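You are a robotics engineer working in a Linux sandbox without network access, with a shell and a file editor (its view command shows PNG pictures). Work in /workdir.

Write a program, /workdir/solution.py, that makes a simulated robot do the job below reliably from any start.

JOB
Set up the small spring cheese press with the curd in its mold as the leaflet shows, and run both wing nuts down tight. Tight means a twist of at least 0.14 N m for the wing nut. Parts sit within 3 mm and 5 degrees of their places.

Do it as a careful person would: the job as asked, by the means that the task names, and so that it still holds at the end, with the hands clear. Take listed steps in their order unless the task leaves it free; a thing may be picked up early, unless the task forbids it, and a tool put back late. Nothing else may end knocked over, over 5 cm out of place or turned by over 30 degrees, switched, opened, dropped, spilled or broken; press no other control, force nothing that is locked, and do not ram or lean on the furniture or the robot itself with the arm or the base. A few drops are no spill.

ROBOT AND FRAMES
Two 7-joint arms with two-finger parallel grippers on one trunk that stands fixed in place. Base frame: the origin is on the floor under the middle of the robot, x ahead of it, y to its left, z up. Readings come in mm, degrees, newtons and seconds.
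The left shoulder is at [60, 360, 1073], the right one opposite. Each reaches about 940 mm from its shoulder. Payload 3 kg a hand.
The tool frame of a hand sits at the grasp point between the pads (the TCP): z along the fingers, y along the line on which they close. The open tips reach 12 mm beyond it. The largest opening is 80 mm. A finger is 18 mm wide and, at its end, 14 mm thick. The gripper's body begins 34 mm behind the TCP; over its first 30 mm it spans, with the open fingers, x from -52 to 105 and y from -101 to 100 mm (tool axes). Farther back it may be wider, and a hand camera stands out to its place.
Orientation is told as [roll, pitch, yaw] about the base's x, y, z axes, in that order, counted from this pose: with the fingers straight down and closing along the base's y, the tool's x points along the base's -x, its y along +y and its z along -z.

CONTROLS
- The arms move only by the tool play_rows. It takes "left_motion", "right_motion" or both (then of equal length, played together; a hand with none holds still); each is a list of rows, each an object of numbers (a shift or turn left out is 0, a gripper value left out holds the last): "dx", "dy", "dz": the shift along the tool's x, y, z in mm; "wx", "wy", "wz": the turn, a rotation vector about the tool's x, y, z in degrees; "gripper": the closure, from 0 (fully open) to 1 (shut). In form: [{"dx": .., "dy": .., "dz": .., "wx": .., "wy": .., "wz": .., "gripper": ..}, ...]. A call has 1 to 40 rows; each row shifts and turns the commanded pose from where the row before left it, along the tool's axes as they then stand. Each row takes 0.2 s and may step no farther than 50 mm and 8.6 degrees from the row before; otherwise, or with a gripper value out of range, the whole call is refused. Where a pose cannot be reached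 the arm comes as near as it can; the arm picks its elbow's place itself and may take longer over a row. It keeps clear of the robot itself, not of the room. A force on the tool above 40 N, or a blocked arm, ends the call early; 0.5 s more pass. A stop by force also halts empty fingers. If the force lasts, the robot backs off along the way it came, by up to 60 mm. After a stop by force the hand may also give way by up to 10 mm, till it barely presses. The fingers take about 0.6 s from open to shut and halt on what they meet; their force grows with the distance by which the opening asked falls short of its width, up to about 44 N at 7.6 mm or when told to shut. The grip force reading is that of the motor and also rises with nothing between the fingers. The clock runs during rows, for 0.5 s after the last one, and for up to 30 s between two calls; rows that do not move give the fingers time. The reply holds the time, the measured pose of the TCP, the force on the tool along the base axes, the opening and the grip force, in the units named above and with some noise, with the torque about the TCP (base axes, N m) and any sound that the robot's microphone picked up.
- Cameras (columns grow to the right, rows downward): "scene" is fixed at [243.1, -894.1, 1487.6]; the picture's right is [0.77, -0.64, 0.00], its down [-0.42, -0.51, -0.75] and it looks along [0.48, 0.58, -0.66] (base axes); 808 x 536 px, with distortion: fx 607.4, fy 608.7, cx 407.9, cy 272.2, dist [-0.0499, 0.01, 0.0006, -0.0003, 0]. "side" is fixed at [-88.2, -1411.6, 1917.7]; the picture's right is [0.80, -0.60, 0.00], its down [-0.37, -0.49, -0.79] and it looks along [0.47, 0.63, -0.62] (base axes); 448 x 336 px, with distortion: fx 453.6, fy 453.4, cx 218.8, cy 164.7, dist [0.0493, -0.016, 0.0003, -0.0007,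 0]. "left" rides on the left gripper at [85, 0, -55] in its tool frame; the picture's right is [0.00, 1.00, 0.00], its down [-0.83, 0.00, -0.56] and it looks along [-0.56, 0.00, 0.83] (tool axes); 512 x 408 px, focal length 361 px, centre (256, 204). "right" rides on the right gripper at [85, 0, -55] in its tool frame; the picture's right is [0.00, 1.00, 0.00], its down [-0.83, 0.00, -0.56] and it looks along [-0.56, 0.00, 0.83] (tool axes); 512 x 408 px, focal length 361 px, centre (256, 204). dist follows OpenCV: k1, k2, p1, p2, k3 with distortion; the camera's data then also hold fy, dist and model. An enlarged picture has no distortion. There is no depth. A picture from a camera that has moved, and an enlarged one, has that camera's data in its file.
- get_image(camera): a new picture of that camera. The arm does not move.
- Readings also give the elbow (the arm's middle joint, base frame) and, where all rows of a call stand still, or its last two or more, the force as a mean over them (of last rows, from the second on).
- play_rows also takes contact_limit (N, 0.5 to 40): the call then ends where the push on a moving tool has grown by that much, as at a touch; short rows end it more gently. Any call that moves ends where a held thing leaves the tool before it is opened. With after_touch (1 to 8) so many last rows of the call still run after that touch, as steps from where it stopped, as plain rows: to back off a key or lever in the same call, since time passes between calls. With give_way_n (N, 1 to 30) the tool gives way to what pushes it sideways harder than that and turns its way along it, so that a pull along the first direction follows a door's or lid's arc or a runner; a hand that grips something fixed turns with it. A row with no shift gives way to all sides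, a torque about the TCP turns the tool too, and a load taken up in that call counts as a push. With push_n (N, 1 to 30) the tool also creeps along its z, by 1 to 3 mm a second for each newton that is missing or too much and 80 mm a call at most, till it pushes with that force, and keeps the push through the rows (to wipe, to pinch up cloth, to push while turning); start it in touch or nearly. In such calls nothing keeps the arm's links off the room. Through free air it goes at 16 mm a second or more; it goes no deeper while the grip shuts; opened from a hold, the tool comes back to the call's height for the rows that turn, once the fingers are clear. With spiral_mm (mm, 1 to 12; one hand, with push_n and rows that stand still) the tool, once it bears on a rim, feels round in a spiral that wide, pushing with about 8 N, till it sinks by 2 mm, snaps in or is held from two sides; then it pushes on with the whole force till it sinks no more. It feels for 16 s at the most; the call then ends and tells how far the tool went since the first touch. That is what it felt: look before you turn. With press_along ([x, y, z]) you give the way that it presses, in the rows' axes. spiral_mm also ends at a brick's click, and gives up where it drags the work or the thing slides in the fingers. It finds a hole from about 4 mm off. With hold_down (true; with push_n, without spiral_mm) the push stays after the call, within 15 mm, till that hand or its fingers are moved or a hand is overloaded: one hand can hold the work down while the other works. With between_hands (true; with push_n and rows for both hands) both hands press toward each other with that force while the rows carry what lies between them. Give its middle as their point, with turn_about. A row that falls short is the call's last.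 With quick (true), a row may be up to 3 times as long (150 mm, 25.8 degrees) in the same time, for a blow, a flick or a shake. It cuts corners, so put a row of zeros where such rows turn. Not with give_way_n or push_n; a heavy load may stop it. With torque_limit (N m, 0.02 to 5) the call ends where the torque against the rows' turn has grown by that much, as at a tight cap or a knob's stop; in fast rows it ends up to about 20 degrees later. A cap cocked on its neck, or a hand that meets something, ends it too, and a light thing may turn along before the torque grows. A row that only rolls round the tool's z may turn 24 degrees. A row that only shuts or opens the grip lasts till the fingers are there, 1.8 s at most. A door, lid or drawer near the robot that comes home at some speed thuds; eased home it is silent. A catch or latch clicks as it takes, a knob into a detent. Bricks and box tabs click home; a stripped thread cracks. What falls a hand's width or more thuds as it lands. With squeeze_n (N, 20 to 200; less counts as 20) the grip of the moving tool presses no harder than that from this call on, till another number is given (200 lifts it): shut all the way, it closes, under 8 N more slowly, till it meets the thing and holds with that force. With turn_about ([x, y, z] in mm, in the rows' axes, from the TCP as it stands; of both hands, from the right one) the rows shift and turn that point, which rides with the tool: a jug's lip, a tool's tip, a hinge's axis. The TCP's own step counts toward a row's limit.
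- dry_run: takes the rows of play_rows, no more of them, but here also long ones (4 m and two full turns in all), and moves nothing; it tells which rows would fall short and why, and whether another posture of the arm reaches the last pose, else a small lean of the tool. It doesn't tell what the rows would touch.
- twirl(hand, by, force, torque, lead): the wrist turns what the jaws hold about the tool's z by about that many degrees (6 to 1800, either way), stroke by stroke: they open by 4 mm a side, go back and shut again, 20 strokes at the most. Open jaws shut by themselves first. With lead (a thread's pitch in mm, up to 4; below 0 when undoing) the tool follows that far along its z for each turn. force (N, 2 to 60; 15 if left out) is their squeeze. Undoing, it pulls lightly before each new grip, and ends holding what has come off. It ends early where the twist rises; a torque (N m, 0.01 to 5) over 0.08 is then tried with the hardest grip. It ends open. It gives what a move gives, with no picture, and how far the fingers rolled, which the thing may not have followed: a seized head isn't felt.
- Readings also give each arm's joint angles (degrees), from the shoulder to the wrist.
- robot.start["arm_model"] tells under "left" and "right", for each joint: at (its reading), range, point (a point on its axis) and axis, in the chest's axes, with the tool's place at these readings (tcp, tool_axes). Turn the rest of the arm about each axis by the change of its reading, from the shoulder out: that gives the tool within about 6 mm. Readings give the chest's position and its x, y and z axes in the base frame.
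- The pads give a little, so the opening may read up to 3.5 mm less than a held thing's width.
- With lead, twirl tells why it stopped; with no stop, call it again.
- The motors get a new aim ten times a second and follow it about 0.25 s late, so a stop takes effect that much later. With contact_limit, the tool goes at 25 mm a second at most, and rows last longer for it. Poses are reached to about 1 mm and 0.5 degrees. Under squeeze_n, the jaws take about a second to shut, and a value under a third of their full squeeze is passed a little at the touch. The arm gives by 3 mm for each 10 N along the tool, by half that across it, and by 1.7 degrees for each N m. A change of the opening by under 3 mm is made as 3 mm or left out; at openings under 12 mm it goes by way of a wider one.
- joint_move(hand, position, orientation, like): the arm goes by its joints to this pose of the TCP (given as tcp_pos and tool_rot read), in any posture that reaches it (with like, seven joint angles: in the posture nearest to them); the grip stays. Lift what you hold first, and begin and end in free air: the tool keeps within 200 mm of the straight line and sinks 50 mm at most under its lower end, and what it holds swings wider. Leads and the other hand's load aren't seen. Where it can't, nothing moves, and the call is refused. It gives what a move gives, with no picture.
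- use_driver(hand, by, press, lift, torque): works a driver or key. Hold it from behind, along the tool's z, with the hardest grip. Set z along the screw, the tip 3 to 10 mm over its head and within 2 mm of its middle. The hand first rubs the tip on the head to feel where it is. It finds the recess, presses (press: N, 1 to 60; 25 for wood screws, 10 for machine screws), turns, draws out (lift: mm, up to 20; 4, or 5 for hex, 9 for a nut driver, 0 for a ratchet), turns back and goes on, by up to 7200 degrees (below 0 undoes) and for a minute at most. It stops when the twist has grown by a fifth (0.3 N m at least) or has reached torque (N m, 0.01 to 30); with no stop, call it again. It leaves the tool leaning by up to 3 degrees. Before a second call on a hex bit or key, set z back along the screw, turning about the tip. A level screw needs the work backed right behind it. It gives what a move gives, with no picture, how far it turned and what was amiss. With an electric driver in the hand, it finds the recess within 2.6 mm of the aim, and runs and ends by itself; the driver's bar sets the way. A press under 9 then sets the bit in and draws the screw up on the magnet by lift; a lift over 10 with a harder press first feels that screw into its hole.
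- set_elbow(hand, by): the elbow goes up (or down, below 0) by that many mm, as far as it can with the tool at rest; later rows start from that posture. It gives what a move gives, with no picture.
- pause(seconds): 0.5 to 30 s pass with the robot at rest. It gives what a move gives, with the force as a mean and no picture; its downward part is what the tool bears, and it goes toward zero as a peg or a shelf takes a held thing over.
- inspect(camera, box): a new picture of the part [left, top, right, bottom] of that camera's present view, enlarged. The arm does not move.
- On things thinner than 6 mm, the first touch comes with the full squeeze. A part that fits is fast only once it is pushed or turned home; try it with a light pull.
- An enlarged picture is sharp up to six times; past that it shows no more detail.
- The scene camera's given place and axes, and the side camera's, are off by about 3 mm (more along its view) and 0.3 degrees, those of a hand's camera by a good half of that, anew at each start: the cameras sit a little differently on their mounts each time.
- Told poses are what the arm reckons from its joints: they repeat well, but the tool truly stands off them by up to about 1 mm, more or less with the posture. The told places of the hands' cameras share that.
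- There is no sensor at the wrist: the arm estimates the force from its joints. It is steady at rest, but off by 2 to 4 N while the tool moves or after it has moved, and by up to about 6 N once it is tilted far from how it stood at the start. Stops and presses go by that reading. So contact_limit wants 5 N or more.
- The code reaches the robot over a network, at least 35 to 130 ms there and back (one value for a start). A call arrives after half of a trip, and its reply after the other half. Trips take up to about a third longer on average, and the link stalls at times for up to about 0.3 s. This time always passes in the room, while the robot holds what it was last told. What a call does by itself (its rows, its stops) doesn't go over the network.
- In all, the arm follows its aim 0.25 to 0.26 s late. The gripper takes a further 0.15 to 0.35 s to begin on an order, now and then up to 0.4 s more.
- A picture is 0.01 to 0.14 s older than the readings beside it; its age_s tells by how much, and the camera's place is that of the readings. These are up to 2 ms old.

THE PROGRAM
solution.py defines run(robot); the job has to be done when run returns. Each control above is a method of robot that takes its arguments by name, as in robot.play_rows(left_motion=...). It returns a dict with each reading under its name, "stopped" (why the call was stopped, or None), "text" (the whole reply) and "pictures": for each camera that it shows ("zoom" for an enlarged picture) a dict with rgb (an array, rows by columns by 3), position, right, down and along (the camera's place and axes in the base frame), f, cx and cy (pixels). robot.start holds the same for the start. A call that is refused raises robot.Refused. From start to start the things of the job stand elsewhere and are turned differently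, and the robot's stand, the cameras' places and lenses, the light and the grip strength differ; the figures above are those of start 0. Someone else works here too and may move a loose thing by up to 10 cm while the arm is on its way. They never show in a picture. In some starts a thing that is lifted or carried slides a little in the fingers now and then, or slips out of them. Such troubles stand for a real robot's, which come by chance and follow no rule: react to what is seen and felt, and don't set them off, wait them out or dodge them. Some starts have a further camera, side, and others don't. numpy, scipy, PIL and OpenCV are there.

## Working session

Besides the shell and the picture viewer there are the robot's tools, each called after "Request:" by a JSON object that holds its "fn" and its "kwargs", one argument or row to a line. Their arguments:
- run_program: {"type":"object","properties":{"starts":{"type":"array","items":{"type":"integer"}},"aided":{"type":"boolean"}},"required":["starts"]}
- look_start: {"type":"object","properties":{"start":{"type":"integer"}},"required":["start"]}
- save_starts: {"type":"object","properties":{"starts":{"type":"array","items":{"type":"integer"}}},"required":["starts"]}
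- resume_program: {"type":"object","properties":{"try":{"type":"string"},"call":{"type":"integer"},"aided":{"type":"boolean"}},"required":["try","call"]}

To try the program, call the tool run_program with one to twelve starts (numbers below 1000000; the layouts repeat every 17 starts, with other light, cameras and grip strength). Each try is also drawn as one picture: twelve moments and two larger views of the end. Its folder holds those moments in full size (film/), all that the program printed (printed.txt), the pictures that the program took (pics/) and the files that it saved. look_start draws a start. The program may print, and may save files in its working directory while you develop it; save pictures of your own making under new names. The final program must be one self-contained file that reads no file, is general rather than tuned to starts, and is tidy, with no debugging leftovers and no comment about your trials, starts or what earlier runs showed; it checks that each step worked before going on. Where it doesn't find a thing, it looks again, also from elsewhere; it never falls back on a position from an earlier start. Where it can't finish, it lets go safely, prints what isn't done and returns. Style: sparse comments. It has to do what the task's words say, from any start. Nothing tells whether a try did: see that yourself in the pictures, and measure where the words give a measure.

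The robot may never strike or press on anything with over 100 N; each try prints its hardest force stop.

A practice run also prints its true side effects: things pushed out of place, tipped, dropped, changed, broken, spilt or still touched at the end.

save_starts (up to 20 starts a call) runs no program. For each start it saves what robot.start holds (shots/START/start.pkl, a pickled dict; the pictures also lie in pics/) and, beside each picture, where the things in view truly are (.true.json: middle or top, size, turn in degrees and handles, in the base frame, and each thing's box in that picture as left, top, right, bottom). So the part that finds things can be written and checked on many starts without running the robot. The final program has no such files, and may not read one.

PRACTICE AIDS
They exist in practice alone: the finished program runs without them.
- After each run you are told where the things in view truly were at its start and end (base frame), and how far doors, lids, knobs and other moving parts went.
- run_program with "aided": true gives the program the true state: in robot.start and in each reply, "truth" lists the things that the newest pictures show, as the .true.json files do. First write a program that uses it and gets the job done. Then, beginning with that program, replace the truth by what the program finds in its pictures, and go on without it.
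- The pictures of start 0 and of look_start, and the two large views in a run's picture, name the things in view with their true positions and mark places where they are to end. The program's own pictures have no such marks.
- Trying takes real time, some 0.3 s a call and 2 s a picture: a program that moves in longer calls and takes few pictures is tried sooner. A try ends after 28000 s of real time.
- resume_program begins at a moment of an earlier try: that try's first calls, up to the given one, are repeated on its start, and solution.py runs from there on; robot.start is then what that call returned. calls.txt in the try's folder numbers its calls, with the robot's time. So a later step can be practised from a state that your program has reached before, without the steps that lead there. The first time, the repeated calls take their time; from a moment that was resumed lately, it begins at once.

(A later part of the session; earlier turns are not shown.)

Request:
{"fn": "run_program", "kwargs": {
  "starts": [0,1,3,4,5,6,7,8]
}}

```text
start 0: the program ran to its end; ended at 2011 s after 1623 calls; force stops 0; side effects: press curd on the floor; picture: runs/026_start0/film.png
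truly, at the start (base frame, mm): spring press base middle [811.0, -206.0, 825.0], turned -97.0 degrees; whey dish middle [860.0, 161.0, 768.0], turned 178.0 degrees; cheese mold middle [747.0, 54.0, 787.0], turned 94.0 degrees; drained curd middle [839.0, -385.0, 778.0], turned -90.0 degrees; maple follower middle [926.0, -537.0, 761.0], turned 36.0 degrees; walnut pusher middle [839.0, -550.0, 772.0], turned -90.0 degrees; oak crossbar middle [755.0, -465.0, 774.0], turned -90.0 degrees; spring cup middle [643.0, 162.0, 762.0], turned -107.0 degrees; press spring middle [718.0, 171.0, 771.0], turned -9.0 degrees; wide washer middle [675.0, 74.0, 766.0], turned -91.0 degrees; spring cup middle [644.0, -376.0, 762.0], turned 163.0 degrees; press spring middle [627.0, -553.0, 759.0], turned -134.0 degrees; wide washer middle [685.0, -495.0, 766.0], turned -90.0 degrees; wing nut middle [701.0, -33.0, 755.0], turned -156.0 degrees; wing nut middle [654.0, -640.0, 753.0], turned 124.0 degrees; cheese mold board middle [751.0, 102.0, 758.0], turned -91.0 degrees
truly, at the end (base frame, mm): spring press base middle [723.0, -160.0, 825.0], turned -54.0 degrees; whey dish middle [724.0, -160.0, 772.0], turned -111.0 degrees; cheese mold middle [725.0, -161.0, 795.0], turned 132.0 degrees; drained curd middle [-282.0, -942.0, 24.0], turned 8.0 degrees; maple follower middle [926.0, -537.0, 761.0], turned 36.0 degrees; walnut pusher middle [839.0, -550.0, 772.0], turned -90.0 degrees; oak crossbar middle [755.0, -465.0, 774.0], turned -90.0 degrees; spring cup middle [644.0, -376.0, 762.0], turned 163.0 degrees; press spring middle [627.0, -553.0, 759.0], turned -134.0 degrees; wide washer middle [685.0, -495.0, 766.0], turned -90.0 degrees; wing nut middle [656.0, -234.0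, 755.0], turned -34.0 degrees; wing nut middle [654.0, -640.0, 753.0], turned 124.0 degrees
trying again: stopped in row 1 (right hand): the held thing left the tool; the commanded pose is now the measured one
trying again: the curd does not show in the hand
trying again: no curd is to be found
trying again: no curd is to be found
trying again: no curd is to be found
trying again: no curd is to be found
trying again: no curd is to be found
trying again: no curd is to be found
         ~^^^^^^^^^^^^
  File "solution.py", line 1936, in _
    log('SEARCH',kind,near); return old(w,kind,near)
                                    ~~~^^^^^^^^^^^^^
  File "solution.py", line 1449, in search
    raise Trouble(f'no {kind} is to be found')
<run_path>.Trouble: no curd is to be found

real 2467 sim 2011

start 1: the program ran to its end; ended at 567 s after 409 calls; force stops 0; side effects: none; picture: runs/026_start1/film.png
truly, at the start (base frame, mm): spring press base middle [797.0, -119.0, 825.0], turned -3.0 degrees; whey dish middle [869.0, 241.0, 768.0], turned 70.0 degrees; cheese mold middle [759.0, 94.0, 787.0], turned -62.0 degrees; drained curd middle [839.0, -335.0, 778.0], turned -90.0 degrees; maple follower middle [917.0, -390.0, 761.0], turned 162.0 degrees; walnut pusher middle [915.0, -484.0, 760.0], turned 170.0 degrees; oak crossbar middle [755.0, -415.0, 774.0], turned -90.0 degrees; spring cup middle [623.0, 125.0, 750.0], turned 60.0 degrees; press spring middle [633.0, 224.0, 759.0], turned -15.0 degrees; wide washer middle [685.0, 105.0, 766.0], turned -90.0 degrees; spring cup middle [670.0, -310.0, 762.0], turned -170.0 degrees; press spring middle [653.0, -388.0, 771.0], turned -98.0 degrees; wide washer middle [685.0, -445.0, 766.0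], turned -90.0 degrees; wing nut middle [751.0, 10.0, 765.0], turned -4.0 degrees; wing nut middle [629.0, -553.0, 753.0], turned -95.0 degrees; cheese mold board middle [760.0, 135.0, 758.0], turned -90.0 degrees
truly, at the end (base frame, mm): spring press base middle [675.0, -101.0, 825.0], turned -7.0 degrees; whey dish middle [676.0, -100.0, 772.0], turned -26.0 degrees; cheese mold middle [676.0, -101.0, 795.0], turned -55.0 degrees; drained curd middle [755.0, -243.0, 766.0], turned 30.0 degrees; maple follower middle [917.0, -390.0, 761.0], turned 162.0 degrees; walnut pusher middle [915.0, -484.0, 760.0], turned 170.0 degrees; oak crossbar middle [755.0, -415.0, 774.0], turned -90.0 degrees; spring cup middle [623.0, 125.0, 750.0], turned 60.0 degrees; press spring middle [633.0, 224.0, 759.0], turned -15.0 degrees; wide washer middle [685.0, 105.0, 766.0], turned -90.0 degrees; spring cup middle [670.0, -310.0, 762.0], turned -170.0 degrees; press spring middle [653.0, -388.0, 771.0], turned -98.0 degrees; wide washer middle [685.0, -445.0, 766.0], turned -90.0 degrees; wing nut middle [690.0, 44.0, 767.0], turned 145.0 degrees; wing nut middle [629.0, -553.0, 753.0], turned -95.0 degrees
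trying again: the curd does not show in the hand
trying again: stopped in row 1 (right hand): the held thing left the tool; the commanded pose is now the measured one
trying again: there is no way to put the curd down
trying again: there is no way to put the curd down
trying again: there is no way to put the curd down
trying again: there is no way to put the curd down
trying again: there is no way to put the curd down
trying again: there is no way to put the curd down
 ~~~~^^^^^^^^^^^^^^^^
  File "solution.py", line 1714, in step
    release = self.line_up(arm, self.seat_goal(kind, rod), doubt)
  File "solution.py", line 1565, in line_up
    raise Trouble(f'there is no way to put the {arm.held.kind} down')
<run_path>.Trouble: there is no way to put the curd down

trying again: there is no way to put the curd down
trying again: there is no way to put the curd down
trying again: there is no way to put the curd down
trying again: there is no way to put the curd down
trying again: there is no way to put the curd down
trying again: there is no way to put the curd down
trying again: there is no way to put the curd down
trying again: there is no way to put the curd down
could not clear the hands: there is no way to put the curd down
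real 1158 sim 567

start 3: the program ran to its end; ended at 1592 s after 985 calls; force stops 0; side effects: none; picture: runs/026_start3/film.png
truly, at the start (base frame, mm): spring press base middle [814.0, -200.0, 825.0], turned -87.0 degrees; whey dish middle [846.0, 130.0, 768.0], turned -143.0 degrees; cheese mold middle [800.0, 15.0, 787.0], turned -90.0 degrees; drained curd middle [839.0, -385.0, 778.0], turned -90.0 degrees; maple follower middle [827.0, -531.0, 773.0], turned -79.0 degrees; walnut pusher middle [923.0, -520.0, 760.0], turned 13.0 degrees; oak crossbar middle [755.0, -465.0, 774.0], turned -90.0 degrees; spring cup middle [706.0, 234.0, 757.0], turned 179.0 degrees; press spring middle [741.0, 70.0, 771.0], turned -29.0 degrees; wide washer middle [685.0, 55.0, 766.0], turned -90.0 degrees; spring cup middle [685.0, -375.0, 762.0], turned -90.0 degrees; press spring middle [655.0, -419.0, 771.0], turned -118.0 degrees; wide washer middle [685.0, -495.0, 766.0], turned -90.0 degrees; wing nut middle [694.0, -78.0, 753.0], turned -146.0 degrees; wing nut middle [673.0, -625.0, 753.0], turned -67.0 degrees; cheese mold board middle [760.0, 85.0, 758.0], turned -90.0 degrees
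truly, at the end (base frame, mm): spring press base middle [717.0, -185.0, 825.0], turned -76.0 degrees; whey dish middle [718.0, -184.0, 772.0], turned -99.0 degrees; cheese mold middle [718.0, -184.0, 795.0], turned -169.0 degrees; drained curd middle [716.0, -183.0, 786.0], turned -126.0 degrees; maple follower middle [717.0, -184.0, 823.0], turned -112.0 degrees; walnut pusher middle [717.0, -185.0, 834.0], turned 123.0 degrees; oak crossbar middle [718.0, -184.0, 856.0], turned -76.0 degrees; spring cup middle [700.0, -112.0, 868.0], turned -39.0 degrees; press spring middle [701.0, -111.0, 880.0], turned 151.0 degrees; wide washer middle [700.0, -112.0, 895.0], turned 93.0 degrees; spring cup middle [735.0, -257.0, 868.0], turned -127.0 degrees; press spring middle [734.0, -258.0, 880.0], turned 169.0 degrees; wide washer middle [735.0, -257.0, 895.0], turned 131.0 degrees; wing nut middle [700.0, -112.0, 908.0], turned 94.0 degrees; wing nut middle [735.0, -258.0, 908.0], turned 79.0 degrees
trying again: stopped in row 9 (right hand): the held thing left the tool; the commanded pose is now the measured one
real 2778 sim 1592

start 4: the program ran to its end; ended at 1547 s after 1198 calls; force stops 0; side effects: none; picture: runs/026_start4/film.png
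truly, at the start (base frame, mm): spring press base middle [779.0, -197.0, 825.0], turned -165.0 degrees; whey dish middle [806.0, 185.0, 768.0], turned 77.0 degrees; cheese mold middle [755.0, 43.0, 787.0], turned 47.0 degrees; drained curd middle [843.0, -393.0, 778.0], turned -89.0 degrees; maple follower middle [845.0, -528.0, 773.0], turned 59.0 degrees; walnut pusher middle [934.0, -460.0, 760.0], turned 67.0 degrees; oak crossbar middle [760.0, -474.0, 774.0], turned -89.0 degrees; spring cup middle [686.0, 194.0, 762.0], turned 159.0 degrees; press spring middle [634.0, 62.0, 753.0], turned -87.0 degrees; wide washer middle [687.0, 55.0, 766.0], turned -90.0 degrees; spring cup middle [793.0, -617.0, 757.0], turned -5.0 degrees; press spring middle [691.0, -414.0, 771.0], turned -89.0 degrees; wide washer middle [690.0, -505.0, 766.0], turned -89.0 degrees; wing nut middle [640.0, -17.0, 754.0], turned -150.0 degrees; wing nut middle [646.0, -546.0, 765.0], turned -61.0 degrees; cheese mold board middle [762.0, 86.0, 758.0], turned -90.0 degrees
truly, at the end (base frame, mm): spring press base middle [703.0, -166.0, 825.0], turned 175.0 degrees; whey dish middle [703.0, -165.0, 772.0], turned -47.0 degrees; cheese mold middle [704.0, -165.0, 795.0], turned 71.0 degrees; drained curd middle [705.0, -165.0, 786.0], turned -79.0 degrees; maple follower middle [703.0, -164.0, 823.0], turned 69.0 degrees; walnut pusher middle [703.0, -164.0, 834.0], turned 23.0 degrees; oak crossbar middle [703.0, -165.0, 856.0], turned 175.0 degrees; spring cup middle [628.0, -159.0, 868.0], turned 122.0 degrees; press spring middle [628.0, -158.0, 880.0], turned 18.0 degrees; wide washer middle [629.0, -159.0, 895.0], turned 138.0 degrees; spring cup middle [777.0, -172.0,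 868.0], turned -67.0 degrees; press spring middle [777.0, -173.0, 880.0], turned -94.0 degrees; wide washer middle [778.0, -173.0, 895.0], turned -116.0 degrees; wing nut middle [628.0, -159.0, 914.0], turned 47.0 degrees; wing nut middle [777.0, -172.0, 914.0], turned -132.0 degrees
trying again: stopped in row 1 (right hand): the held thing left the tool; the commanded pose is now the measured one
trying again: the cup does not go in
trying again: stopped in row 10 (right hand): the held thing left the tool; the commanded pose is now the measured one
trying again: stopped in row 5 (right hand): the held thing left the tool; the commanded pose is now the measured one
trying again: the nut is not where it was
trying again: no nut is to be found
                                                             ~~~~~~~~~^^^
  File "solution.py", line 1804, in tighten
    self.persist(step)
    ~~~~~~~~~~~~^^^^^^
  File "solution.py", line 1690, in persist
    raise trouble or Trouble('there is no headway')
<run_path>.Trouble: there is no headway

real 2336 sim 1547

start 5: the simulator could not run this start; take another

start 6: the program ran to its end; ended at 13929 s after 10665 calls; force stops 0; side effects: none; picture: runs/026_start6/film.png
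truly, at the start (base frame, mm): spring press base middle [850.0, -209.0, 825.0], turned 176.0 degrees; whey dish middle [774.0, 211.0, 768.0], turned 153.0 degrees; cheese mold middle [798.0, 50.0, 787.0], turned 133.0 degrees; drained curd middle [839.0, -385.0, 778.0], turned -90.0 degrees; maple follower middle [920.0, -418.0, 761.0], turned -68.0 degrees; walnut pusher middle [819.0, -512.0, 772.0], turned 94.0 degrees; oak crossbar middle [755.0, -465.0, 774.0], turned -90.0 degrees; spring cup middle [627.0, 88.0, 750.0], turned 115.0 degrees; press spring middle [886.0, 164.0, 759.0], turned -50.0 degrees; wide washer middle [685.0, 55.0, 766.0], turned -90.0 degrees; spring cup middle [685.0, -375.0, 762.0], turned -90.0 degrees; press spring middle [714.0, -585.0, 771.0], turned -4.0 degrees; wide washer middle [685.0, -495.0, 766.0], turned -90.0 degrees; wing nut middle [680.0, -233.0, 753.0], turned 170.0 degrees; wing nut middle [622.0, -609.0, 753.0], turned 38.0 degrees
truly, at the end (base frame, mm): spring press base middle [704.0, -186.0, 825.0], turned 153.0 degrees; whey dish middle [705.0, -187.0, 772.0], turned -176.0 degrees; cheese mold middle [706.0, -187.0, 795.0], turned 76.0 degrees; drained curd middle [707.0, -187.0, 786.0], turned -82.0 degrees; maple follower middle [705.0, -187.0, 823.0], turned -35.0 degrees; walnut pusher middle [706.0, -187.0, 834.0], turned 81.0 degrees; oak crossbar middle [704.0, -186.0, 856.0], turned -28.0 degrees; spring cup middle [637.0, -152.0, 868.0], turned 86.0 degrees; press spring middle [637.0, -152.0, 880.0], turned -77.0 degrees; wide washer middle [638.0, -152.0, 895.0], turned -102.0 degrees; spring cup middle [771.0, -220.0, 868.0], turned -88.0 degrees; press spring middle [770.0, -221.0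, 880.0], turned -34.0 degrees; wide washer middle [770.0, -220.0, 895.0], turned 165.0 degrees; wing nut middle [637.0, -152.0, 908.0], turned -67.0 degrees; wing nut middle [770.0, -221.0, 910.0], turned 163.0 degrees
ut is to be found
trying again: no nut is to be found
trying again: no nut is to be found
trying again: no nut is to be found
trying again: no nut is to be found
trying again: no nut is to be found
trying again: no nut is to be found
trying again: no nut is to be found
trying again: no nut is to be found
trying again: no nut is to be found
trying again: no nut is to be found
trying again: no nut is to be found
trying again: no nut is to be found
trying again: no nut is to be found
trying again: no nut is to be found
trying again: no nut is to be found
trying again: no nut is to be found
trying again: no nut is to be found
trying again: no nut is to be found
trying again: no nut is to be found
trying again: no nut is to be found
trying again: no nut is to be found
trying again: no nut is to be found
trying again: no nut is to be found
trying again: no nut is to be found
trying again: no nut is to be found
trying again: no nut is to be found
trying again: no nut is to be found
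trying again: no nut is to be found
trying again: no nut is to be found
trying again: no nut is to be found
trying again: no nut is to be found
trying again: no nut is to be found
trying again: no nut is to be found
trying again: no nut is to be found
trying again: no nut is to be found
trying again: no nut is to be found
trying again: no nut is to be found
trying again: no nut is to be found
trying again: no nut is to be found
trying again: no nut is to be found
trying again: no nut is to be found
trying again: no nut is to be found
trying again: no nut is to be found
trying again: no nut is to be found
trying again: no nut is to be found
trying again: no nut is to be found
trying again: no nut is to be found
trying again: no nut is to be found
trying again: no nut is to be found
trying again: no nut is to be found
trying again: no nut is to be found
trying again: no nut is to be found
trying again: no nut is to be found
trying again: no nut is to be found
trying again: no nut is to be found
trying again: no nut is to be found
trying again: no nut is to be found
trying again: no nut is to be found
trying again: no nut is to be found
trying again: no nut is to be found
          ~^^^^^^^^^^^^
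  File "solution.py", line 1936, in _
    log('SEARCH',kind,near); return old(w,kind,near)
                                    ~~~^^^^^^^^^^^^^
  File "solution.py", line 1449, in search
    raise Trouble(f'no {kind} is to be found')
<run_path>.Trouble: no nut is to be found

real 14334 sim 13929

start 7: the simulator could not run this start; take another

start 8: the program ran to its end; ended at 1263 s after 922 calls; force stops 0; side effects: none; picture: runs/026_start8/film.png
truly, at the start (base frame, mm): spring press base middle [797.0, -173.0, 825.0], turned -92.0 degrees; whey dish middle [825.0, 205.0, 768.0], turned -59.0 degrees; cheese mold middle [766.0, 28.0, 787.0], turned 4.0 degrees; drained curd middle [839.0, -385.0, 778.0], turned -90.0 degrees; maple follower middle [915.0, -464.0, 761.0], turned 37.0 degrees; walnut pusher middle [894.0, -553.0, 767.0], turned -155.0 degrees; oak crossbar middle [755.0, -465.0, 774.0], turned -90.0 degrees; spring cup middle [899.0, 88.0, 750.0], turned -163.0 degrees; press spring middle [705.0, 114.0, 771.0], turned 111.0 degrees; wide washer middle [685.0, 55.0, 766.0], turned -90.0 degrees; spring cup middle [702.0, -388.0, 762.0], turned -91.0 degrees; press spring middle [726.0, -615.0, 759.0], turned -118.0 degrees; wide washer middle [685.0, -495.0, 766.0], turned -90.0 degrees; wing nut middle [653.0, -29.0, 765.0], turned 37.0 degrees; wing nut middle [632.0, -618.0, 753.0], turned 27.0 degrees; cheese mold board middle [760.0, 85.0, 758.0], turned -90.0 degrees
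truly, at the end (base frame, mm): spring press base middle [706.0, -185.0, 825.0], turned -52.0 degrees; whey dish middle [707.0, -186.0, 772.0], turned -115.0 degrees; cheese mold middle [708.0, -186.0, 795.0], turned -83.0 degrees; drained curd middle [710.0, -185.0, 786.0], turned 24.0 degrees; maple follower middle [708.0, -186.0, 823.0], turned 45.0 degrees; walnut pusher middle [708.0, -186.0, 834.0], turned -161.0 degrees; oak crossbar middle [707.0, -185.0, 856.0], turned 129.0 degrees; spring cup middle [660.0, -126.0, 868.0], turned -110.0 degrees; press spring middle [659.0, -126.0, 880.0], turned -75.0 degrees; wide washer middle [685.0, 55.0, 766.0], turned -90.0 degrees; spring cup middle [753.0, -243.0, 868.0], turned -142.0 degrees; press spring middle [747.0, -318.0, 753.0], turned 159.0 degrees; wide washer middle [685.0, -495.0, 766.0], turned -90.0 degrees; wing nut middle [631.0, -272.0, 755.0], turned -135.0 degrees; wing nut middle [632.0, -618.0, 753.0], turned 27.0 degrees
trying again: the fingers met something on the way to the dish
trying again: stopped in row 1 (right hand): the held thing left the tool; the commanded pose is now the measured one
trying again: stopped in row 10 (right hand): the held thing left the tool; the commanded pose is now the measured one
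trying again: no hand can take the spring where it lies
trying again: no hand can take the spring where it lies
trying again: no hand can take the spring where it lies
trying again: no hand can take the spring where it lies
trying again: no hand can take the spring where it lies
trying again: no hand can take the spring where it lies
trying again: the spring is not where it was
~~~^^^^^^^^^^^^^^^^^^^^
  File "solution.py", line 1522, in size_up
    self.shove(thing, doubt)
    ~~~~~~~~~~^^^^^^^^^^^^^^
  File "solution.py", line 1503, in shove
    raise Trouble(f'no hand can take the {thing.kind} where it lies')
<run_path>.Trouble: no hand can take the spring where it lies

real 1938 sim 1263
```

```bash
cd /workdir; ls runs | tail -8; for s in 0 1 3 4 6 8; do echo "--- $s"; grep -E "==|TROUBLE|SEARCH|SOUND|SHORT" runs/026_start$s/log.txt | cut -c1-100 | awk '!/no nut is|SEARCH nut None|no curd is|SEARCH curd None|no way to put/' | awk '{ if ($2=="==") printf "%s:%s ", $3,$1; else print "\n" $0 }' | head -24; echo; done
```

```text
026_start0
026_start1
026_start3
026_start4
026_start5
026_start6
026_start7
026_start8
--- 0
look:0 base:103 dish:359 mold:475 curd:527 
  545 TROUBLE stopped in row 1 (right hand): the held thing left the tool; the commanded pose is now

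  566 SOUND heard: thud, thud, thud

  566 TROUBLE the curd does not show in the hand

  572 SEARCH curd [ 724.75 -158.67  784.99]

    log('==',n); f(w); checkpoint(w,n)

    log('SEARCH',kind,near); return old(w,kind,near)

--- 1
look:0 base:92 dish:252 mold:316 curd:367 
  396 TROUBLE the curd does not show in the hand

  405 SEARCH curd [ 839.75 -335.7   776.91]

  458 TROUBLE stopped in row 1 (right hand): the held thing left the tool; the commanded pose is now

    log('==',n); f(w); checkpoint(w,n)

--- 3
look:0 base:110 dish:203 mold:323 curd:373 follower:426 pusher:477 
  506 TROUBLE stopped in row 9 (right hand): the held thing left the tool; the commanded pose is now

  514 SEARCH pusher [ 811.13 -596.62  758.68]
bar:581 cup0:638 cup1:696 spring0:751 spring1:816 washer0:874 washer1:929 nut0:977 nut1:1030 tight0:1186 tight1:1387 
--- 4
look:0 base:122 dish:243 mold:313 curd:370 
  389 TROUBLE stopped in row 1 (right hand): the held thing left the tool; the commanded pose is now
follower:426 pusher:473 bar:577 cup0:631 
  670 TROUBLE the cup does not go in
cup1:704 
  781 TROUBLE stopped in row 10 (right hand): the held thing left the tool; the commanded pose is no

  787 SEARCH cup [ 766.92 -457.23  762.96]
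spring0:861 spring1:916 washer0:966 washer1:1017 nut0:1066 nut1:1119 
 1228 TROUBLE stopped in row 5 (right hand): the held thing left the tool; the commanded pose is now

 1236 SEARCH nut [ 678.3  -394.05  760.88]
tight0:1305 
 1309 TROUBLE the nut is not where it was

 1316 SEARCH nut [ 628.61 -156.37  914.91]

    log('==',n); f(w); checkpoint(w,n)

--- 6
look:0 base:103 dish:256 mold:378 
  426 TROUBLE the mold does not go in
curd:514 
  535 TROUBLE stopped in row 1 (right hand): the held thing left the tool; the commanded pose is now
follower:646 pusher:701 bar:752 cup0:808 cup1:860 spring0:914 spring1:966 
  998     SHORT 0.3 deg r [ 804.5 -236.   937.1] y-14 s1.2 err [ 3.7  1.4 -1.5] F [0.8, 0.8, -1.4] M
washer0:1026 
 1070 TROUBLE the washer does not go in

 1101 TROUBLE the washer does not go in
washer1:1132 nut0:1182 nut1:1235 
 1390     SHORT 0.4 deg r [ 800.7 -171.7  950.2] y-34 s0.1 err [-1.3  0.4 -4.1] F [1.0, 1.1, 0.0] M 
tight0:1396 tight1:1595 
 1683 TROUBLE the nut is not where it was

 1690 SEARCH nut [ 768.64 -218.62  908.83]

    log('==',n); f(w); checkpoint(w,n)

    log('SEARCH',kind,near); return old(w,kind,near)

--- 8
look:0 base:108 dish:368 
  395 TROUBLE the fingers met something on the way to the dish
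mold:512 curd:568 
  587 TROUBLE stopped in row 1 (right hand): the held thing left the tool; the commanded pose is now
follower:628 pusher:727 bar:825 cup0:880 cup1:939 spring0:996 spring1:1058 
 1088 SOUND heard: thud

 1088 TROUBLE stopped in row 10 (right hand): the held thing left the tool; the commanded pose is no

 1095 SEARCH spring [ 749.38 -306.6   758.  ]

 1135 TROUBLE no hand can take the spring where it lies

 1147 TROUBLE no hand can take the spring where it lies

 1159 TROUBLE no hand can take the spring where it lies

 1170 TROUBLE no hand can take the spring where it lies

 1182 TROUBLE no hand can take the spring where it lies

 1194 TROUBLE no hand can take the spring where it lies

 1206 TROUBLE the spring is not where it was
```

```bash
cd /workdir; for s in 0 1 3 6 8; do echo "--- $s"; awk '/== curd/{f=1} /== follower/{f=0} f' runs/026_start$s/log.txt | grep -E "plan|grip|feel|STOP|SOUND|TROUBLE|seated|recognise" | cut -c1-170 | awk '!/plan/||!s[$0]++' | head -$([ $s -le 1 ] && echo 22 || echo 14) | grep -v "plan curd n[0-9][0-9]"; done
```

```text
--- 0
  533   recognise #40 curd 0.53 [ 838.2 -384.4  756.2] y0 l0.5 mid [ 838.3 -384.6  777.2] moved [-1.   0.  -0.2]
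  538     grip 63.5 r [ 837.2 -384.9  840.4] y120 s3.1 err [-0.9 -0.3 -1. ] F [-1.0, -0.7, 1.5] M 0.14 w 63.7 0.0 q [-5, 58, 6, 62, -9, 57, -116] 
  544     grip 45.0 r [ 837.5 -384.   796.4] y120 s3.6 err [-2.  -0.1 -1.1] F [0.3, 0.8, 2.9] M 0.09 w 45.0 2.1 q [-5, 62, 6, 61, -10, 54, -116] 
  545     STOP r [ 837.7 -384.2  801.2] y120 s3.6 err [ -1.8  -0.3 -21.3] F [-0.1, 0.5, 1.4] M -0.04 w 45.0 2.0 q [-5, 62, 6, 61, -10, 54, -116] ['stopped in row 1 (right
  545 TROUBLE stopped in row 1 (right hand): the held thing left the tool; the commanded pose is now the measured one
  549   feel #42 curd 0.63 (gain 3.0 / 3.3) shift [-2.13 -0.15  0.97] turn [-0.  -1.1  0. ] w 45.0
  551   plan curd n1 right grasp 0.0 [ 837.6 -383.8  820.5] y120 s3.6 open 0 -> final 0.9 [ 724.8 -160.2  806.9] y83 s5.4 fall 32.5 lean 0 0.0s
  562   plan curd n1 right grasp 0.0 [ 677.5 -106.5  885.6] y83 s5.5 open 0 -> final 0.9 [ 723.9 -159.4  805.2] y83 s5.4 fall 32.5 lean 0 0.0s
  566 SOUND heard: thud, thud, thud
  566   feel #44 curd 0.24 (gain -0.7 / 0.2) shift [3.32 0.03 8.2 ] turn [ 0.9 13.8 -0. ] w 44.7
  566 TROUBLE the curd does not show in the hand
  570   feel #45 curd 0.23 (gain -0.8 / 0.1) shift [3.37 0.02 8.31] turn [ 0.8 13.8 -0. ] w 44.7
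  612   recognise #46 curd 0.18 [ 799.8 -375.4  780.4] y90 l88.8 mid [ 820.8 -375.5  780.8] moved [-4.4 -6.  -3.5]
  677   recognise #47 curd 0.13 [ 822.3 -385.   784.4] y90 l90.6 mid [ 843.3 -385.1  784.2] moved [15.   0.7  5.7]
  740   recognise #48 curd 0.09 [ 847.1 -388.3  754.7] y1 l11.3 mid [ 847.3 -384.2  775.3] moved [ 4.5 -7.  -4.8]
  806   recognise #49 curd 0.22 [ 843.  -388.5  785.9] y-180 l90.4 mid [ 843.  -367.5  785.7] moved [10.3  4.7 -1.6]
  806 TROUBLE no curd is to be found
  876   recognise #50 curd 0.22 [ 800.1 -391.2  787.2] y90 l89.4 mid [ 821.1 -391.2  787.4] moved [-5.1 -5.1 -3. ]
  938   recognise #51 curd 0.19 [ 831.3 -383.6  778.3] y90 l77.6 mid [ 851.8 -383.6  782.8] moved [ 8.8 -6.   2.9]
 1004   recognise #52 curd 0.08 [ 843.8 -387.8  754.3] y-0 l9.7 mid [ 844.3 -384.3  775. ] moved [11.4 -6.9 -4.5]
--- 1
  382   recognise #30 curd 0.43 [ 839.8 -335.5  755.6] y0 l0.5 mid [ 839.6 -335.4  776.6] moved [1.4 0.7 0.1]
  387     grip 63.5 r [ 838.5 -333.9  840.8] y0 s4.3 err [-0.5  1.5 -0. ] F [1.9, -0.2, 2.5] M -0.04 w 63.4 0.0 q [9, 57, -11, 66, 11, 53, -3] 
  394     STOP r [ 839.3 -335.3  795.9] y0 s4.6 err [-0.2  2.   0.2] F [0.8, 0.9, 2.8] M 0.04 w 38.9 11.9 q [8, 61, -10, 64, 12, 49, -3] ['stopped in row 1 (right hand): 
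  394     grip 45.0 r [ 839.3 -335.3  795.9] y0 s4.6 err [0. 0. 0.] F [0.8, 0.9, 2.8] M 0.04 w 38.9 11.9 q [8, 61, -10, 64, 12, 49, -3] ['stopped in row 1 (right hand): t
  396   feel #32 curd 0.20 (gain -0.7 / -0.3) shift [-5.07 -0.07  3.51] turn [ 2.8  7.2 -0.3] w 45.4
  396 TROUBLE the curd does not show in the hand
  402   feel #33 curd 0.18 (gain -0.5 / -0.2) shift [0.37 0.08 2.56] turn [-1.6 12.8  0.3] w 45.4
  427   recognise #34 curd 0.52 [ 838.5 -336.7  755.4] y-0 l1.2 mid [ 838.9 -336.5  776.4] moved [-0.5  0.6  0. ]
  432     grip 63.5 r [ 839.3 -336.5  840.8] y165 s3.1 err [ 0.5 -0.  -0.2] F [0.7, 1.4, 1.4] M 0.13 w 64.1 0.0 q [-7, 59, 16, 63, -18, 57, -154] 
  438     grip 45.0 r [ 839.  -336.5  795.9] y165 s3.1 err [ 0.2 -0.1  0.1] F [0.6, 0.4, 0.9] M 0.14 w 45.4 1.1 q [-7, 63, 15, 61, -19, 54, -154] 
  440   feel #36 curd 0.56 (gain -0.4 / 2.5) shift [-4.77  0.04  3.33] turn [  0.4 -12.4   0.1] w 45.4
  440   plan curd n1 right grasp 0.0 [ 839.  -336.5  820.8] y165 s3.1 open 0 -> stage 0.9 [ 763.4 -228.6  786.1] y-60 s16.0 fall 0.0 lean 1 0.9s
  451   feel #37 curd 0.60 (gain 0.2 / 2.2) shift [-1.62  0.07 -0.87] turn [ -0.5 -19.7  -0.3] w 45.4
  451   plan curd n1 right grasp 0.0 [ 763.6 -228.2  805.6] y-60 s15.8 open 0 -> stage 1.5 [ 752.4 -245.1  786.6] y-75 s32.0 fall 0.0 lean 4 1.0s
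  455   feel #38 curd 0.42 (gain 0.2 / 1.3) shift [-4.02  0.22  7.53] turn [1.7 1.4 1.2] w 45.1
  455   plan curd n1 right grasp 0.0 [ 752.3 -245.   806.5] y-75 s32.1 open 0 -> stage 1.4 [ 752.7 -231.4  796.6] y-60 s28.0 fall 0.0 lean 7 0.9s
  458     STOP r [ 752.8 -243.3  807.8] y-73 s31.3 err [  0.1 -11.9  -8.9] F [-1.1, -1.1, -1.3] M 0.03 w 45.1 0.1 q [7, 52, -6, 79, 40, 63, 53] ['stopped in row 1 (right 
  458 TROUBLE stopped in row 1 (right hand): the held thing left the tool; the commanded pose is now the measured one
--- 3
  380   recognise #30 curd 0.46 [ 838.6 -385.1  756.8] y-0 l0.9 mid [ 838.3 -384.9  777.8] moved [-1.7  0.5  0.4]
  384     grip 63.5 r [ 837.8 -384.8  842.5] y-15 s4.7 err [0.3 0.1 0.4] F [-2.0, -1.5, -0.2] M 0.03 w 63.9 0.1 q [7, 56, -13, 66, 12, 53, 8] 
  392     grip 45.0 r [ 837.8 -384.9  796.9] y-15 s4.9 err [-0.3  0.   0.3] F [-0.9, 0.3, 1.5] M -0.05 w 45.3 1.6 q [7, 61, -14, 65, 14, 49, 7] 
  394   feel #32 curd 0.66 (gain 3.7 / 4.1) shift [-2.24 -0.01  0.99] turn [-0.  -1.5  0. ] w 45.3
  394   plan curd n1 right grasp 0.0 [ 837.7 -385.4  821.4] y-15 s4.9 open 0 -> final 0.9 [ 714.1 -176.9  806.6] y-10 s2.5 fall 32.2 lean 0 0.0s
  402   plan curd n1 right grasp 0.0 [ 758.3 -130.3  891.7] y-10 s2.4 open 0 -> final 0.9 [ 713.7 -176.7  806.9] y-10 s2.5 fall 32.2 lean 0 0.0s
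  404   feel #34 curd 0.62 (gain 2.1 / 3.6) shift [-2.42 -0.02  4.02] turn [ 0.1  3.2 -0. ] w 45.3
  404   plan curd n1 right grasp 0.0 [ 713.2 -177.1  879. ] y-10 s2.4 open 0 -> final 0.8 [ 709.9 -176.   810.5] y-10 s5.7 fall 29.0 lean 0 0.0s
  407   feel #35 curd 0.59 (gain 3.5 / 3.3) shift [ 0.58 -0.03 -0.42] turn [ 0.1  0.4 -0. ] w 45.3
  417     grip 54.3 r [ 710.2 -175.9  838.5] y-10 s5.9 err [-0.2 -1.  -0.2] F [-2.1, -0.5, 1.1] M 0.02 w 54.3 0.1 q [29, 38, -13, 101, 9, 35, 20] 
  425   seated True curd [-3.59  1.44 -1.83] lean 0.1
--- 6
  521   recognise #43 curd 0.61 [ 838.4 -383.6  755.9] y0 l0.8 mid [ 838.6 -383.9  776.9] moved [-0.7 -0.4 -1.5]
  526     grip 63.5 r [ 839.4 -383.5  839.6] y135 s3.3 err [ 1.1  0.3 -1.6] F [-0.2, 0.0, -0.9] M -0.23 w 63.7 0.0 q [-5, 58, 6, 63, -9, 56, -132] 
  534     grip 45.0 r [ 838.1 -383.6  795.7] y135 s3.3 err [ 1.5  0.5 -1.6] F [-0.3, 1.6, 0.9] M -0.09 w 45.3 2.9 q [-5, 62, 6, 62, -9, 53, -131] 
  535     STOP r [ 837.9 -383.6  796.2] y135 s3.3 err [  1.3   0.5 -26.1] F [-0.1, 0.3, 0.2] M -0.1 w 44.9 2.0 q [-5, 62, 6, 62, -9, 53, -131] ['stopped in row 1 (right h
  535 TROUBLE stopped in row 1 (right hand): the held thing left the tool; the commanded pose is now the measured one
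  539   feel #45 curd 0.48 (gain 0.6 / 2.0) shift [-4.75 -0.32  3.15] turn [-0.1 -1.  -0. ] w 44.9
  541   plan curd n1 right grasp 0.0 [ 838.3 -383.7  818.6] y135 s3.3 open 0 -> final 1.0 [ 713.2 -172.6  808.6] y121 s5.2 fall 30.9 lean 0 0.0s
  552   plan curd n1 right grasp 0.0 [ 733.6 -103.   886.5] y121 s4.9 open 0 -> final 1.0 [ 712.5 -172.5  808.7] y121 s5.2 fall 30.9 lean 0 0.0s
  556   feel #47 curd 0.66 (gain -1.0 / 2.8) shift [14.02 -0.05 -3.79] turn [ 1.7 32.7 -0.4] w 44.6
  556   plan curd n1 right grasp 0.0 [ 712.6 -173.   880.2] y121 s4.9 open 0 -> stage 1.9 [727.6   0.6 799.2] y15 s20.0 fall 0.0 lean 8 0.9s
  563   feel #48 curd 0.76 (gain 4.1 / 5.0) shift [ 2.22 -0.08 -0.12] turn [0.  4.1 0. ] w 44.6
  563   plan curd n1 right grasp 0.0 [727.2   0.8 819.4] y15 s20.1 open 0 -> stage 2.1 [716.5  -0.5 800.1] y-15 s24.0 fall 0.0 lean 8 0.9s
--- 8
  574   recognise #45 curd 0.47 [ 838.9 -385.6  755.9] y-0 l0.7 mid [ 838.7 -385.5  776.8] moved [-0.4 -0.5 -0.2]
  578     grip 63.5 r [ 837.5 -385.5  841.7] y-15 s4.8 err [-0.7 -0.2  0.4] F [1.2, 0.5, -0.4] M -0.15 w 64.0 0.1 q [-1, 55, 0, 67, -1, 52, 14] 
  586     grip 45.0 r [ 838.4 -385.5  796.6] y-15 s4.8 err [-0.2 -0.5  0.1] F [1.4, 0.7, -1.5] M -0.09 w 43.9 22.3 q [-1, 60, 0, 65, -1, 49, 14] 
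  587     STOP r [ 838.4 -385.4  796.6] y-15 s4.8 err [ -0.2  -0.4 -24.9] F [1.3, 0.7, -0.7] M -0.08 w 45.1 0.4 q [-1, 60, 0, 65, -1, 49, 14] ['stopped in row 1 (right ha
  587 TROUBLE stopped in row 1 (right hand): the held thing left the tool; the commanded pose is now the measured one
  591   feel #47 curd 0.60 (gain 3.3 / 3.5) shift [-2.32 -0.11  0.51] turn [-0.  -1.6  0. ] w 45.3
  593   plan curd n1 right grasp 0.0 [ 838.3 -385.3  816.8] y-15 s4.8 open 0 -> final 0.9 [ 706.6 -187.9  806.7] y98 s2.5 fall 32.0 lean 0 0.0s
  604   plan curd n1 right grasp 0.0 [ 641.  -204.9  903.3] y98 s2.6 open 0 -> final 0.9 [ 706.3 -186.9  806.8] y98 s2.5 fall 32.0 lean 0 0.0s
  606   feel #49 curd 0.66 (gain 3.9 / 4.0) shift [ 0.17 -0.01  1.97] turn [ 0.2  4.4 -0. ] w 45.3
  606   plan curd n1 right grasp 0.0 [ 706.2 -187.4  878.7] y98 s2.6 open 0 -> final 0.9 [ 706.6 -188.5  808.5] y98 s6.8 fall 30.8 lean 0 0.0s
  609   feel #50 curd 0.65 (gain 4.0 / 3.8) shift [-0.28 -0.01  0.54] turn [ 0.   1.4 -0. ] w 45.3
  618     grip 54.3 r [ 706.7 -189.4  840. ] y98 s8.1 err [-0.1 -0.   0.3] F [0.9, 0.1, 0.3] M 0.15 w 54.3 0.1 q [2, 38, 12, 99, 0, 41, -86] 
```

```bash
cd /workdir; cat dev/show.py; ls runs/026_start0/d | grep -i curd | head; ls runs/026_start1/d | grep -i curd | head -12; grep -n -i "curd" dev/*.py | head -20; ls runs
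```

```text
# show.py run_dir n1 n2 ... : overlays of dumped views -> /tmp/show.png
import sys; sys.path.insert(0,'/workdir/dev')
from lib import *
run=sys.argv[1]; ims=[]; raw='raw' in sys.argv
for n in [a for a in sys.argv[2:] if a.isdigit()]:
    f=glob.glob(f'{run}/d/{int(n):03d}_*.pkl')[0]; d=load(f)
    for v in d['views']:
        im=overlay(v,[] if raw else [(SHAPES[d['kind']],d['pose'])])
        cv2.putText(im,'%s %s %.2f'%(n,f.split('/')[-1][4:-4],d['score']),(4,16),0,0.55,(0,0,255),2); ims.append(cv2.resize(im,(448,357),interpolation=cv2.INTER_AREA))
c=min(4,len(ims))
while len(ims)%c: ims.append(np.zeros_like(ims[0]))
cv2.imwrite('/tmp/show.png',np.vstack([np.hstack(ims[i:i+c]) for i in range(0,len(ims),c)]))
040_rec_curd.pkl
041_conf_curd.pkl
042_feel_curd.pkl
044_feel_curd.pkl
045_feel_curd.pkl
046_rec_curd.pkl
047_rec_curd.pkl
048_rec_curd.pkl
049_rec_curd.pkl
050_rec_curd.pkl
030_rec_curd.pkl
031_conf_curd.pkl
032_feel_curd.pkl
033_feel_curd.pkl
034_rec_curd.pkl
035_conf_curd.pkl
036_feel_curd.pkl
037_feel_curd.pkl
038_feel_curd.pkl
039_feel_curd.pkl
041_feel_curd.pkl
042_feel_curd.pkl
dev/lib.py:19:KIND={'cheese mold':'mold','drained curd':'curd','maple follower':'follower','oak crossbar':'bar','press spring':'spring','spring cup':'cup','spring press base':'base','walnut pusher':'pusher','whey dish':'dish','wide washer':'washer','wing nut':'nut','cheese mold board':'mold board','curd board':'curd board'}
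dev/t1.py:8:('pusher',[28,29,30],[923,-520,760],None),('curd',[31,32,33,34],[839,-385,778],None),('base',[35,36,37,38,39,40],[814,-200,825],turn(UP,-87)),
dev/t2.py:19:  SHAPES['curd']=Shape([Tube(0, 24.8, 1.5, 40.5)], rings=[(23.5, 42), (24.8, 1.5)], step=2.5)
dev/t4.py:18:            if k in('pusher','nut','spring','cup','follower','curd','mold'):
dev/t5.py:35:    for k,r in [(k,None) for k in ('dish','mold','curd','follower','pusher','bar')]+[(k,r) for k in ('cup','spring','washer','nut') for r in (0,1)]:
dev/tail.py:127:STEPS=[('look',lambda w:w.look_round()),('base',lambda w:w.bring_base())]+[(k,lambda w,k=k:w.install(k)) for k in ('dish','mold','curd','follower','pusher','bar')]
002_start0
003_start1
004_start3
005_start2
006_start2
007_start14
008_start0
008_start1
008_start2
008_start3
008_start4
008_start5
009_start10
009_start11
009_start12
009_start13
009_start14
009_start15
009_start16
009_start6
009_start7
009_start8
009_start9
010_start16
011_start16
012_start16
013_start9
014_start0
015_start0
015_start14
015_start2
016_start0
016_start14
016_start2
016_start5
017_start0
017_start14
017_start2
018_start2
019_start2
020_start2
021_start2
022_start2
023_start2
024_start2
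025_start2
026_start0
026_start1
026_start3
026_start4
026_start5
026_start6
026_start7
026_start8
```

```bash
cd /workdir; grep -h "STOP" runs/026_start1/log.txt | grep "w 38.9" | cut -c150-500; ls dev; for r in 003_start1 004_start3 005_start2 006_start2 007_start14 010_start16 011_start16 012_start16 013_start9 014_start0; do echo "-- $r $(ls runs/$r | tr '\n' ' ' | cut -c1-100)"; grep -i -c curd runs/$r/printed.txt; done; grep -n "play_rows" runs/026_start1/calls.txt | awk '$2>385 && $2<400' | cut -c1-260 | head
```

```text
 row 1 (right hand): the held thing left the tool; the commanded pose is now the measured one']
callno.sh
close3.pkl
core0.py
cp.py
ed.py
exp_head.py
fingers.pkl
lg.sh
lib.py
m0.png
m1.png
m2.png
mk.sh
mkexp.sh
par.sh
rect.py
res.sh
run_all.py
sheet.py
show.py
sim0.py
t1.py
t2.py
t3.py
t4.py
t5.py
tail.py
truth.py
v.png
v2.png
-- 003_start1 calls.txt film film.png pics printed.txt solution.py 
0
-- 004_start3 calls.txt close.pkl film film.png pics printed.txt solution.py 
0
-- 005_start2 calls.txt film film.png fingers.pkl log.txt pics printed.txt solution.py 
0
-- 006_start2 calls.txt film film.png log.txt pics printed.txt solution.py 
0
-- 007_start14 calls.txt film film.png log.txt pics printed.txt solution.py 
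0
-- 010_start16 calls.txt film film.png log.txt pics printed.txt solution.py 
0
-- 011_start16 calls.txt film film.png log.txt pics printed.txt solution.py 
0
-- 012_start16 calls.txt film film.png log.txt pics printed.txt solution.py 
0
-- 013_start9 calls.txt d film film.png log.txt pics printed.txt solution.py 
0
-- 014_start0 calls.txt cp_look.pkl d film film.png log.txt pics printed.txt solution.py 
0
279:279 385.3 s play_rows
281:281 386.9 s play_rows
282:282 388.4 s play_rows
283:283 389.9 s play_rows
284:284 392.5 s play_rows
285:285 394.2 s play_rows
286:286 396.4 s play_rows
289:289 399.7 s play_rows
```

```bash
cd /workdir; python3 dev/show.py runs/026_start1 32 33 36 37 38 39 && cp /tmp/show.png /tmp/a.png; python3 dev/show.py runs/026_start0 42 44; python3 -c "
import cv2,numpy as np
a=cv2.imread('/tmp/a.png');b=cv2.imread('/tmp/show.png'); a[357:,896:]=b; cv2.imwrite('/tmp/show.png',cv2.resize(a,None,fx=.8,fy=.8,interpolation=cv2.INTER_AREA))"
```

```text
(no output)
```

View /tmp/show.png

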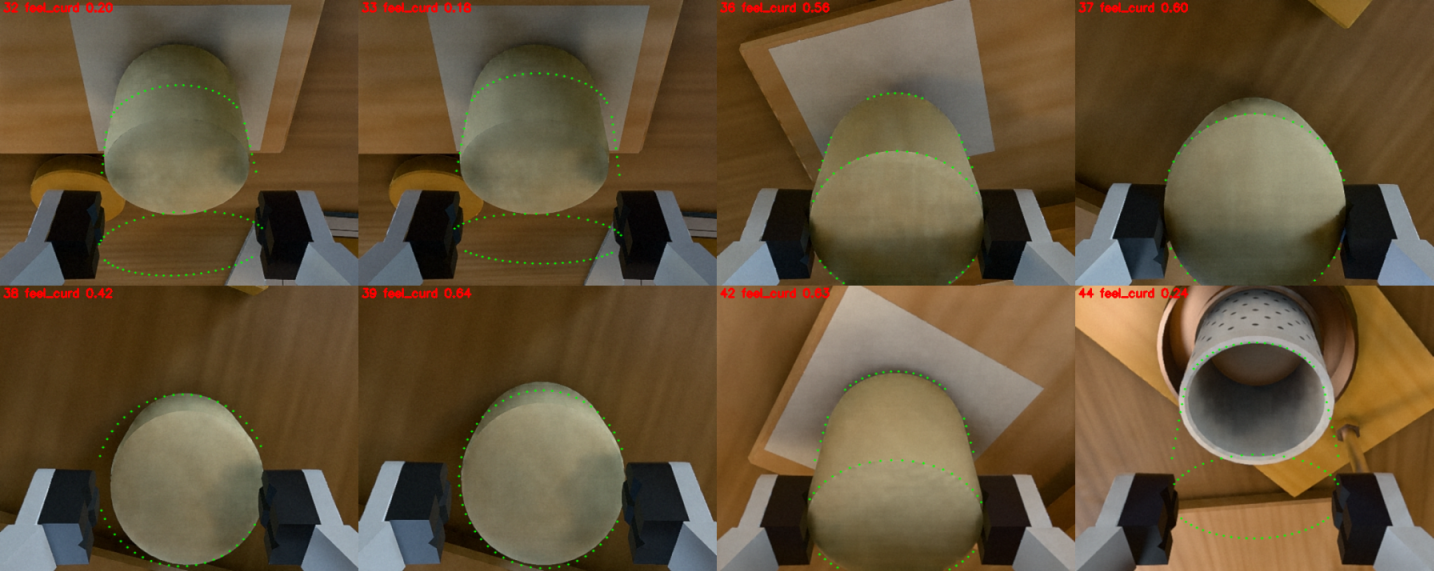

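```bash
cd /workdir; grep -l -i "curd" runs/0[01]*/solution.py | tr '\n' ' '; echo; for r in 005_start2 006_start2 007_start14; do echo "-- $r"; grep -n -i -B1 -A12 "curd" runs/$r/log.txt | cut -c1-200 | head -40; done; grep -n -i -A22 "curd" runs/006_start2/solution.py | tail -50
```

```text
runs/004_start3/solution.py runs/005_start2/solution.py runs/006_start2/solution.py runs/007_start14/solution.py runs/008_start0/solution.py runs/008_start1/solution.py runs/008_start2/solution.py runs/008_start3/solution.py runs/008_start4/solution.py runs/008_start5/solution.py runs/009_start10/solution.py runs/009_start11/solution.py runs/009_start12/solution.py runs/009_start13/solution.py runs/009_start14/solution.py runs/009_start15/solution.py runs/009_start16/solution.py runs/009_start6/solution.py runs/009_start7/solution.py runs/009_start8/solution.py runs/009_start9/solution.py runs/010_start16/solution.py runs/011_start16/solution.py runs/012_start16/solution.py runs/013_start9/solution.py runs/014_start0/solution.py runs/015_start0/solution.py runs/015_start14/solution.py runs/015_start2/solution.py runs/016_start0/solution.py runs/016_start14/solution.py runs/016_start2/solution.py runs/016_start5/solution.py runs/017_start0/solution.py runs/017_start14/solution.py runs/017_start2/solution.py runs/018_start2/solution.py runs/019_start2/solution.py 
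-- 005_start2
-- 006_start2
-- 007_start14
236:    'curd': Shape([Tube(0, 24.75, 2, 40)], rings=[(23.5, 42), (24.3, 1)], step=2.5),
237-    'follower': Shape([Tube(0, 25.35, 1, 11), Tube(0, 8, 12, 30)],
238-                      rings=[(25.35, 10.8), (24.4, 12), (25.35, 1), (6, 32), (8, 12)], step=2),
239-    'pusher': Shape([Tube(8.85, 23.5, 0, 30)], rings=[(23.5, 30), (23.5, 0), (8.85, 28.5), (10.35, 30)], step=2),
240-    'bar': Shape([Block.box((-96, 96), (-16, 16), (0, 13))], rings=[(r, z, x) for r, z in ((5, 13.2), (5.6, 14)) for x in (-ROD_X, ROD_X)],
241-                 lines=rectangle(95, 15, 14) + rectangle(96, 16, 13) + rectangle(96, 16, 1), step=2.5, round_=False),
242-    'cup': Shape([Tube(9.1, 12.5, 0, 10), Tube(10.15, 12.5, 10, 11, outline=False), Tube(4.7, 12, 0, 2, outline=False)],
243-                 rings=[(12.5, 11), (12.5, 0), (10.15, 11), (9.1, 10), (4.7, 2)], step=1.2),
244-    'spring': Shape([Tube(6.3, 8.3, 1, 27)], rings=[(8.3, 27), (6.3, 27), (8.3, 1), (6.3, 1)], step=1.2),
245-    'washer': Shape([Tube(4.5, 12.5, 0, 2.5)], rings=[(12.5, 2.5), (12.5, 0), (4.95, 2.5)], step=1.2),
246-    'nut': Shape([Tube(4.2, 8.4, 0, 11)] + WINGS, rings=[(8.4, 0), (8.4, 11), (5, 11), (5, 0)],
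247-                 lines=[line for w in WINGS for i, line in enumerate(w.lines()) if i % 8 < 7], step=1.2, round_=False),
248-}
249-
250-
251-# ---------------------------------------------------------------- edge fitting
252-
253-class View:
254-    """A picture with its camera; covers are the shapes that stand in its way."""
255-
256-    def __init__(self, rgb, camera, f, centre, covers=()):
257-        self.rgb, self.camera, self.f, self.centre = rgb, camera, f, np.array(centre, float)
258-        self.eye = camera[:3, 3]
```

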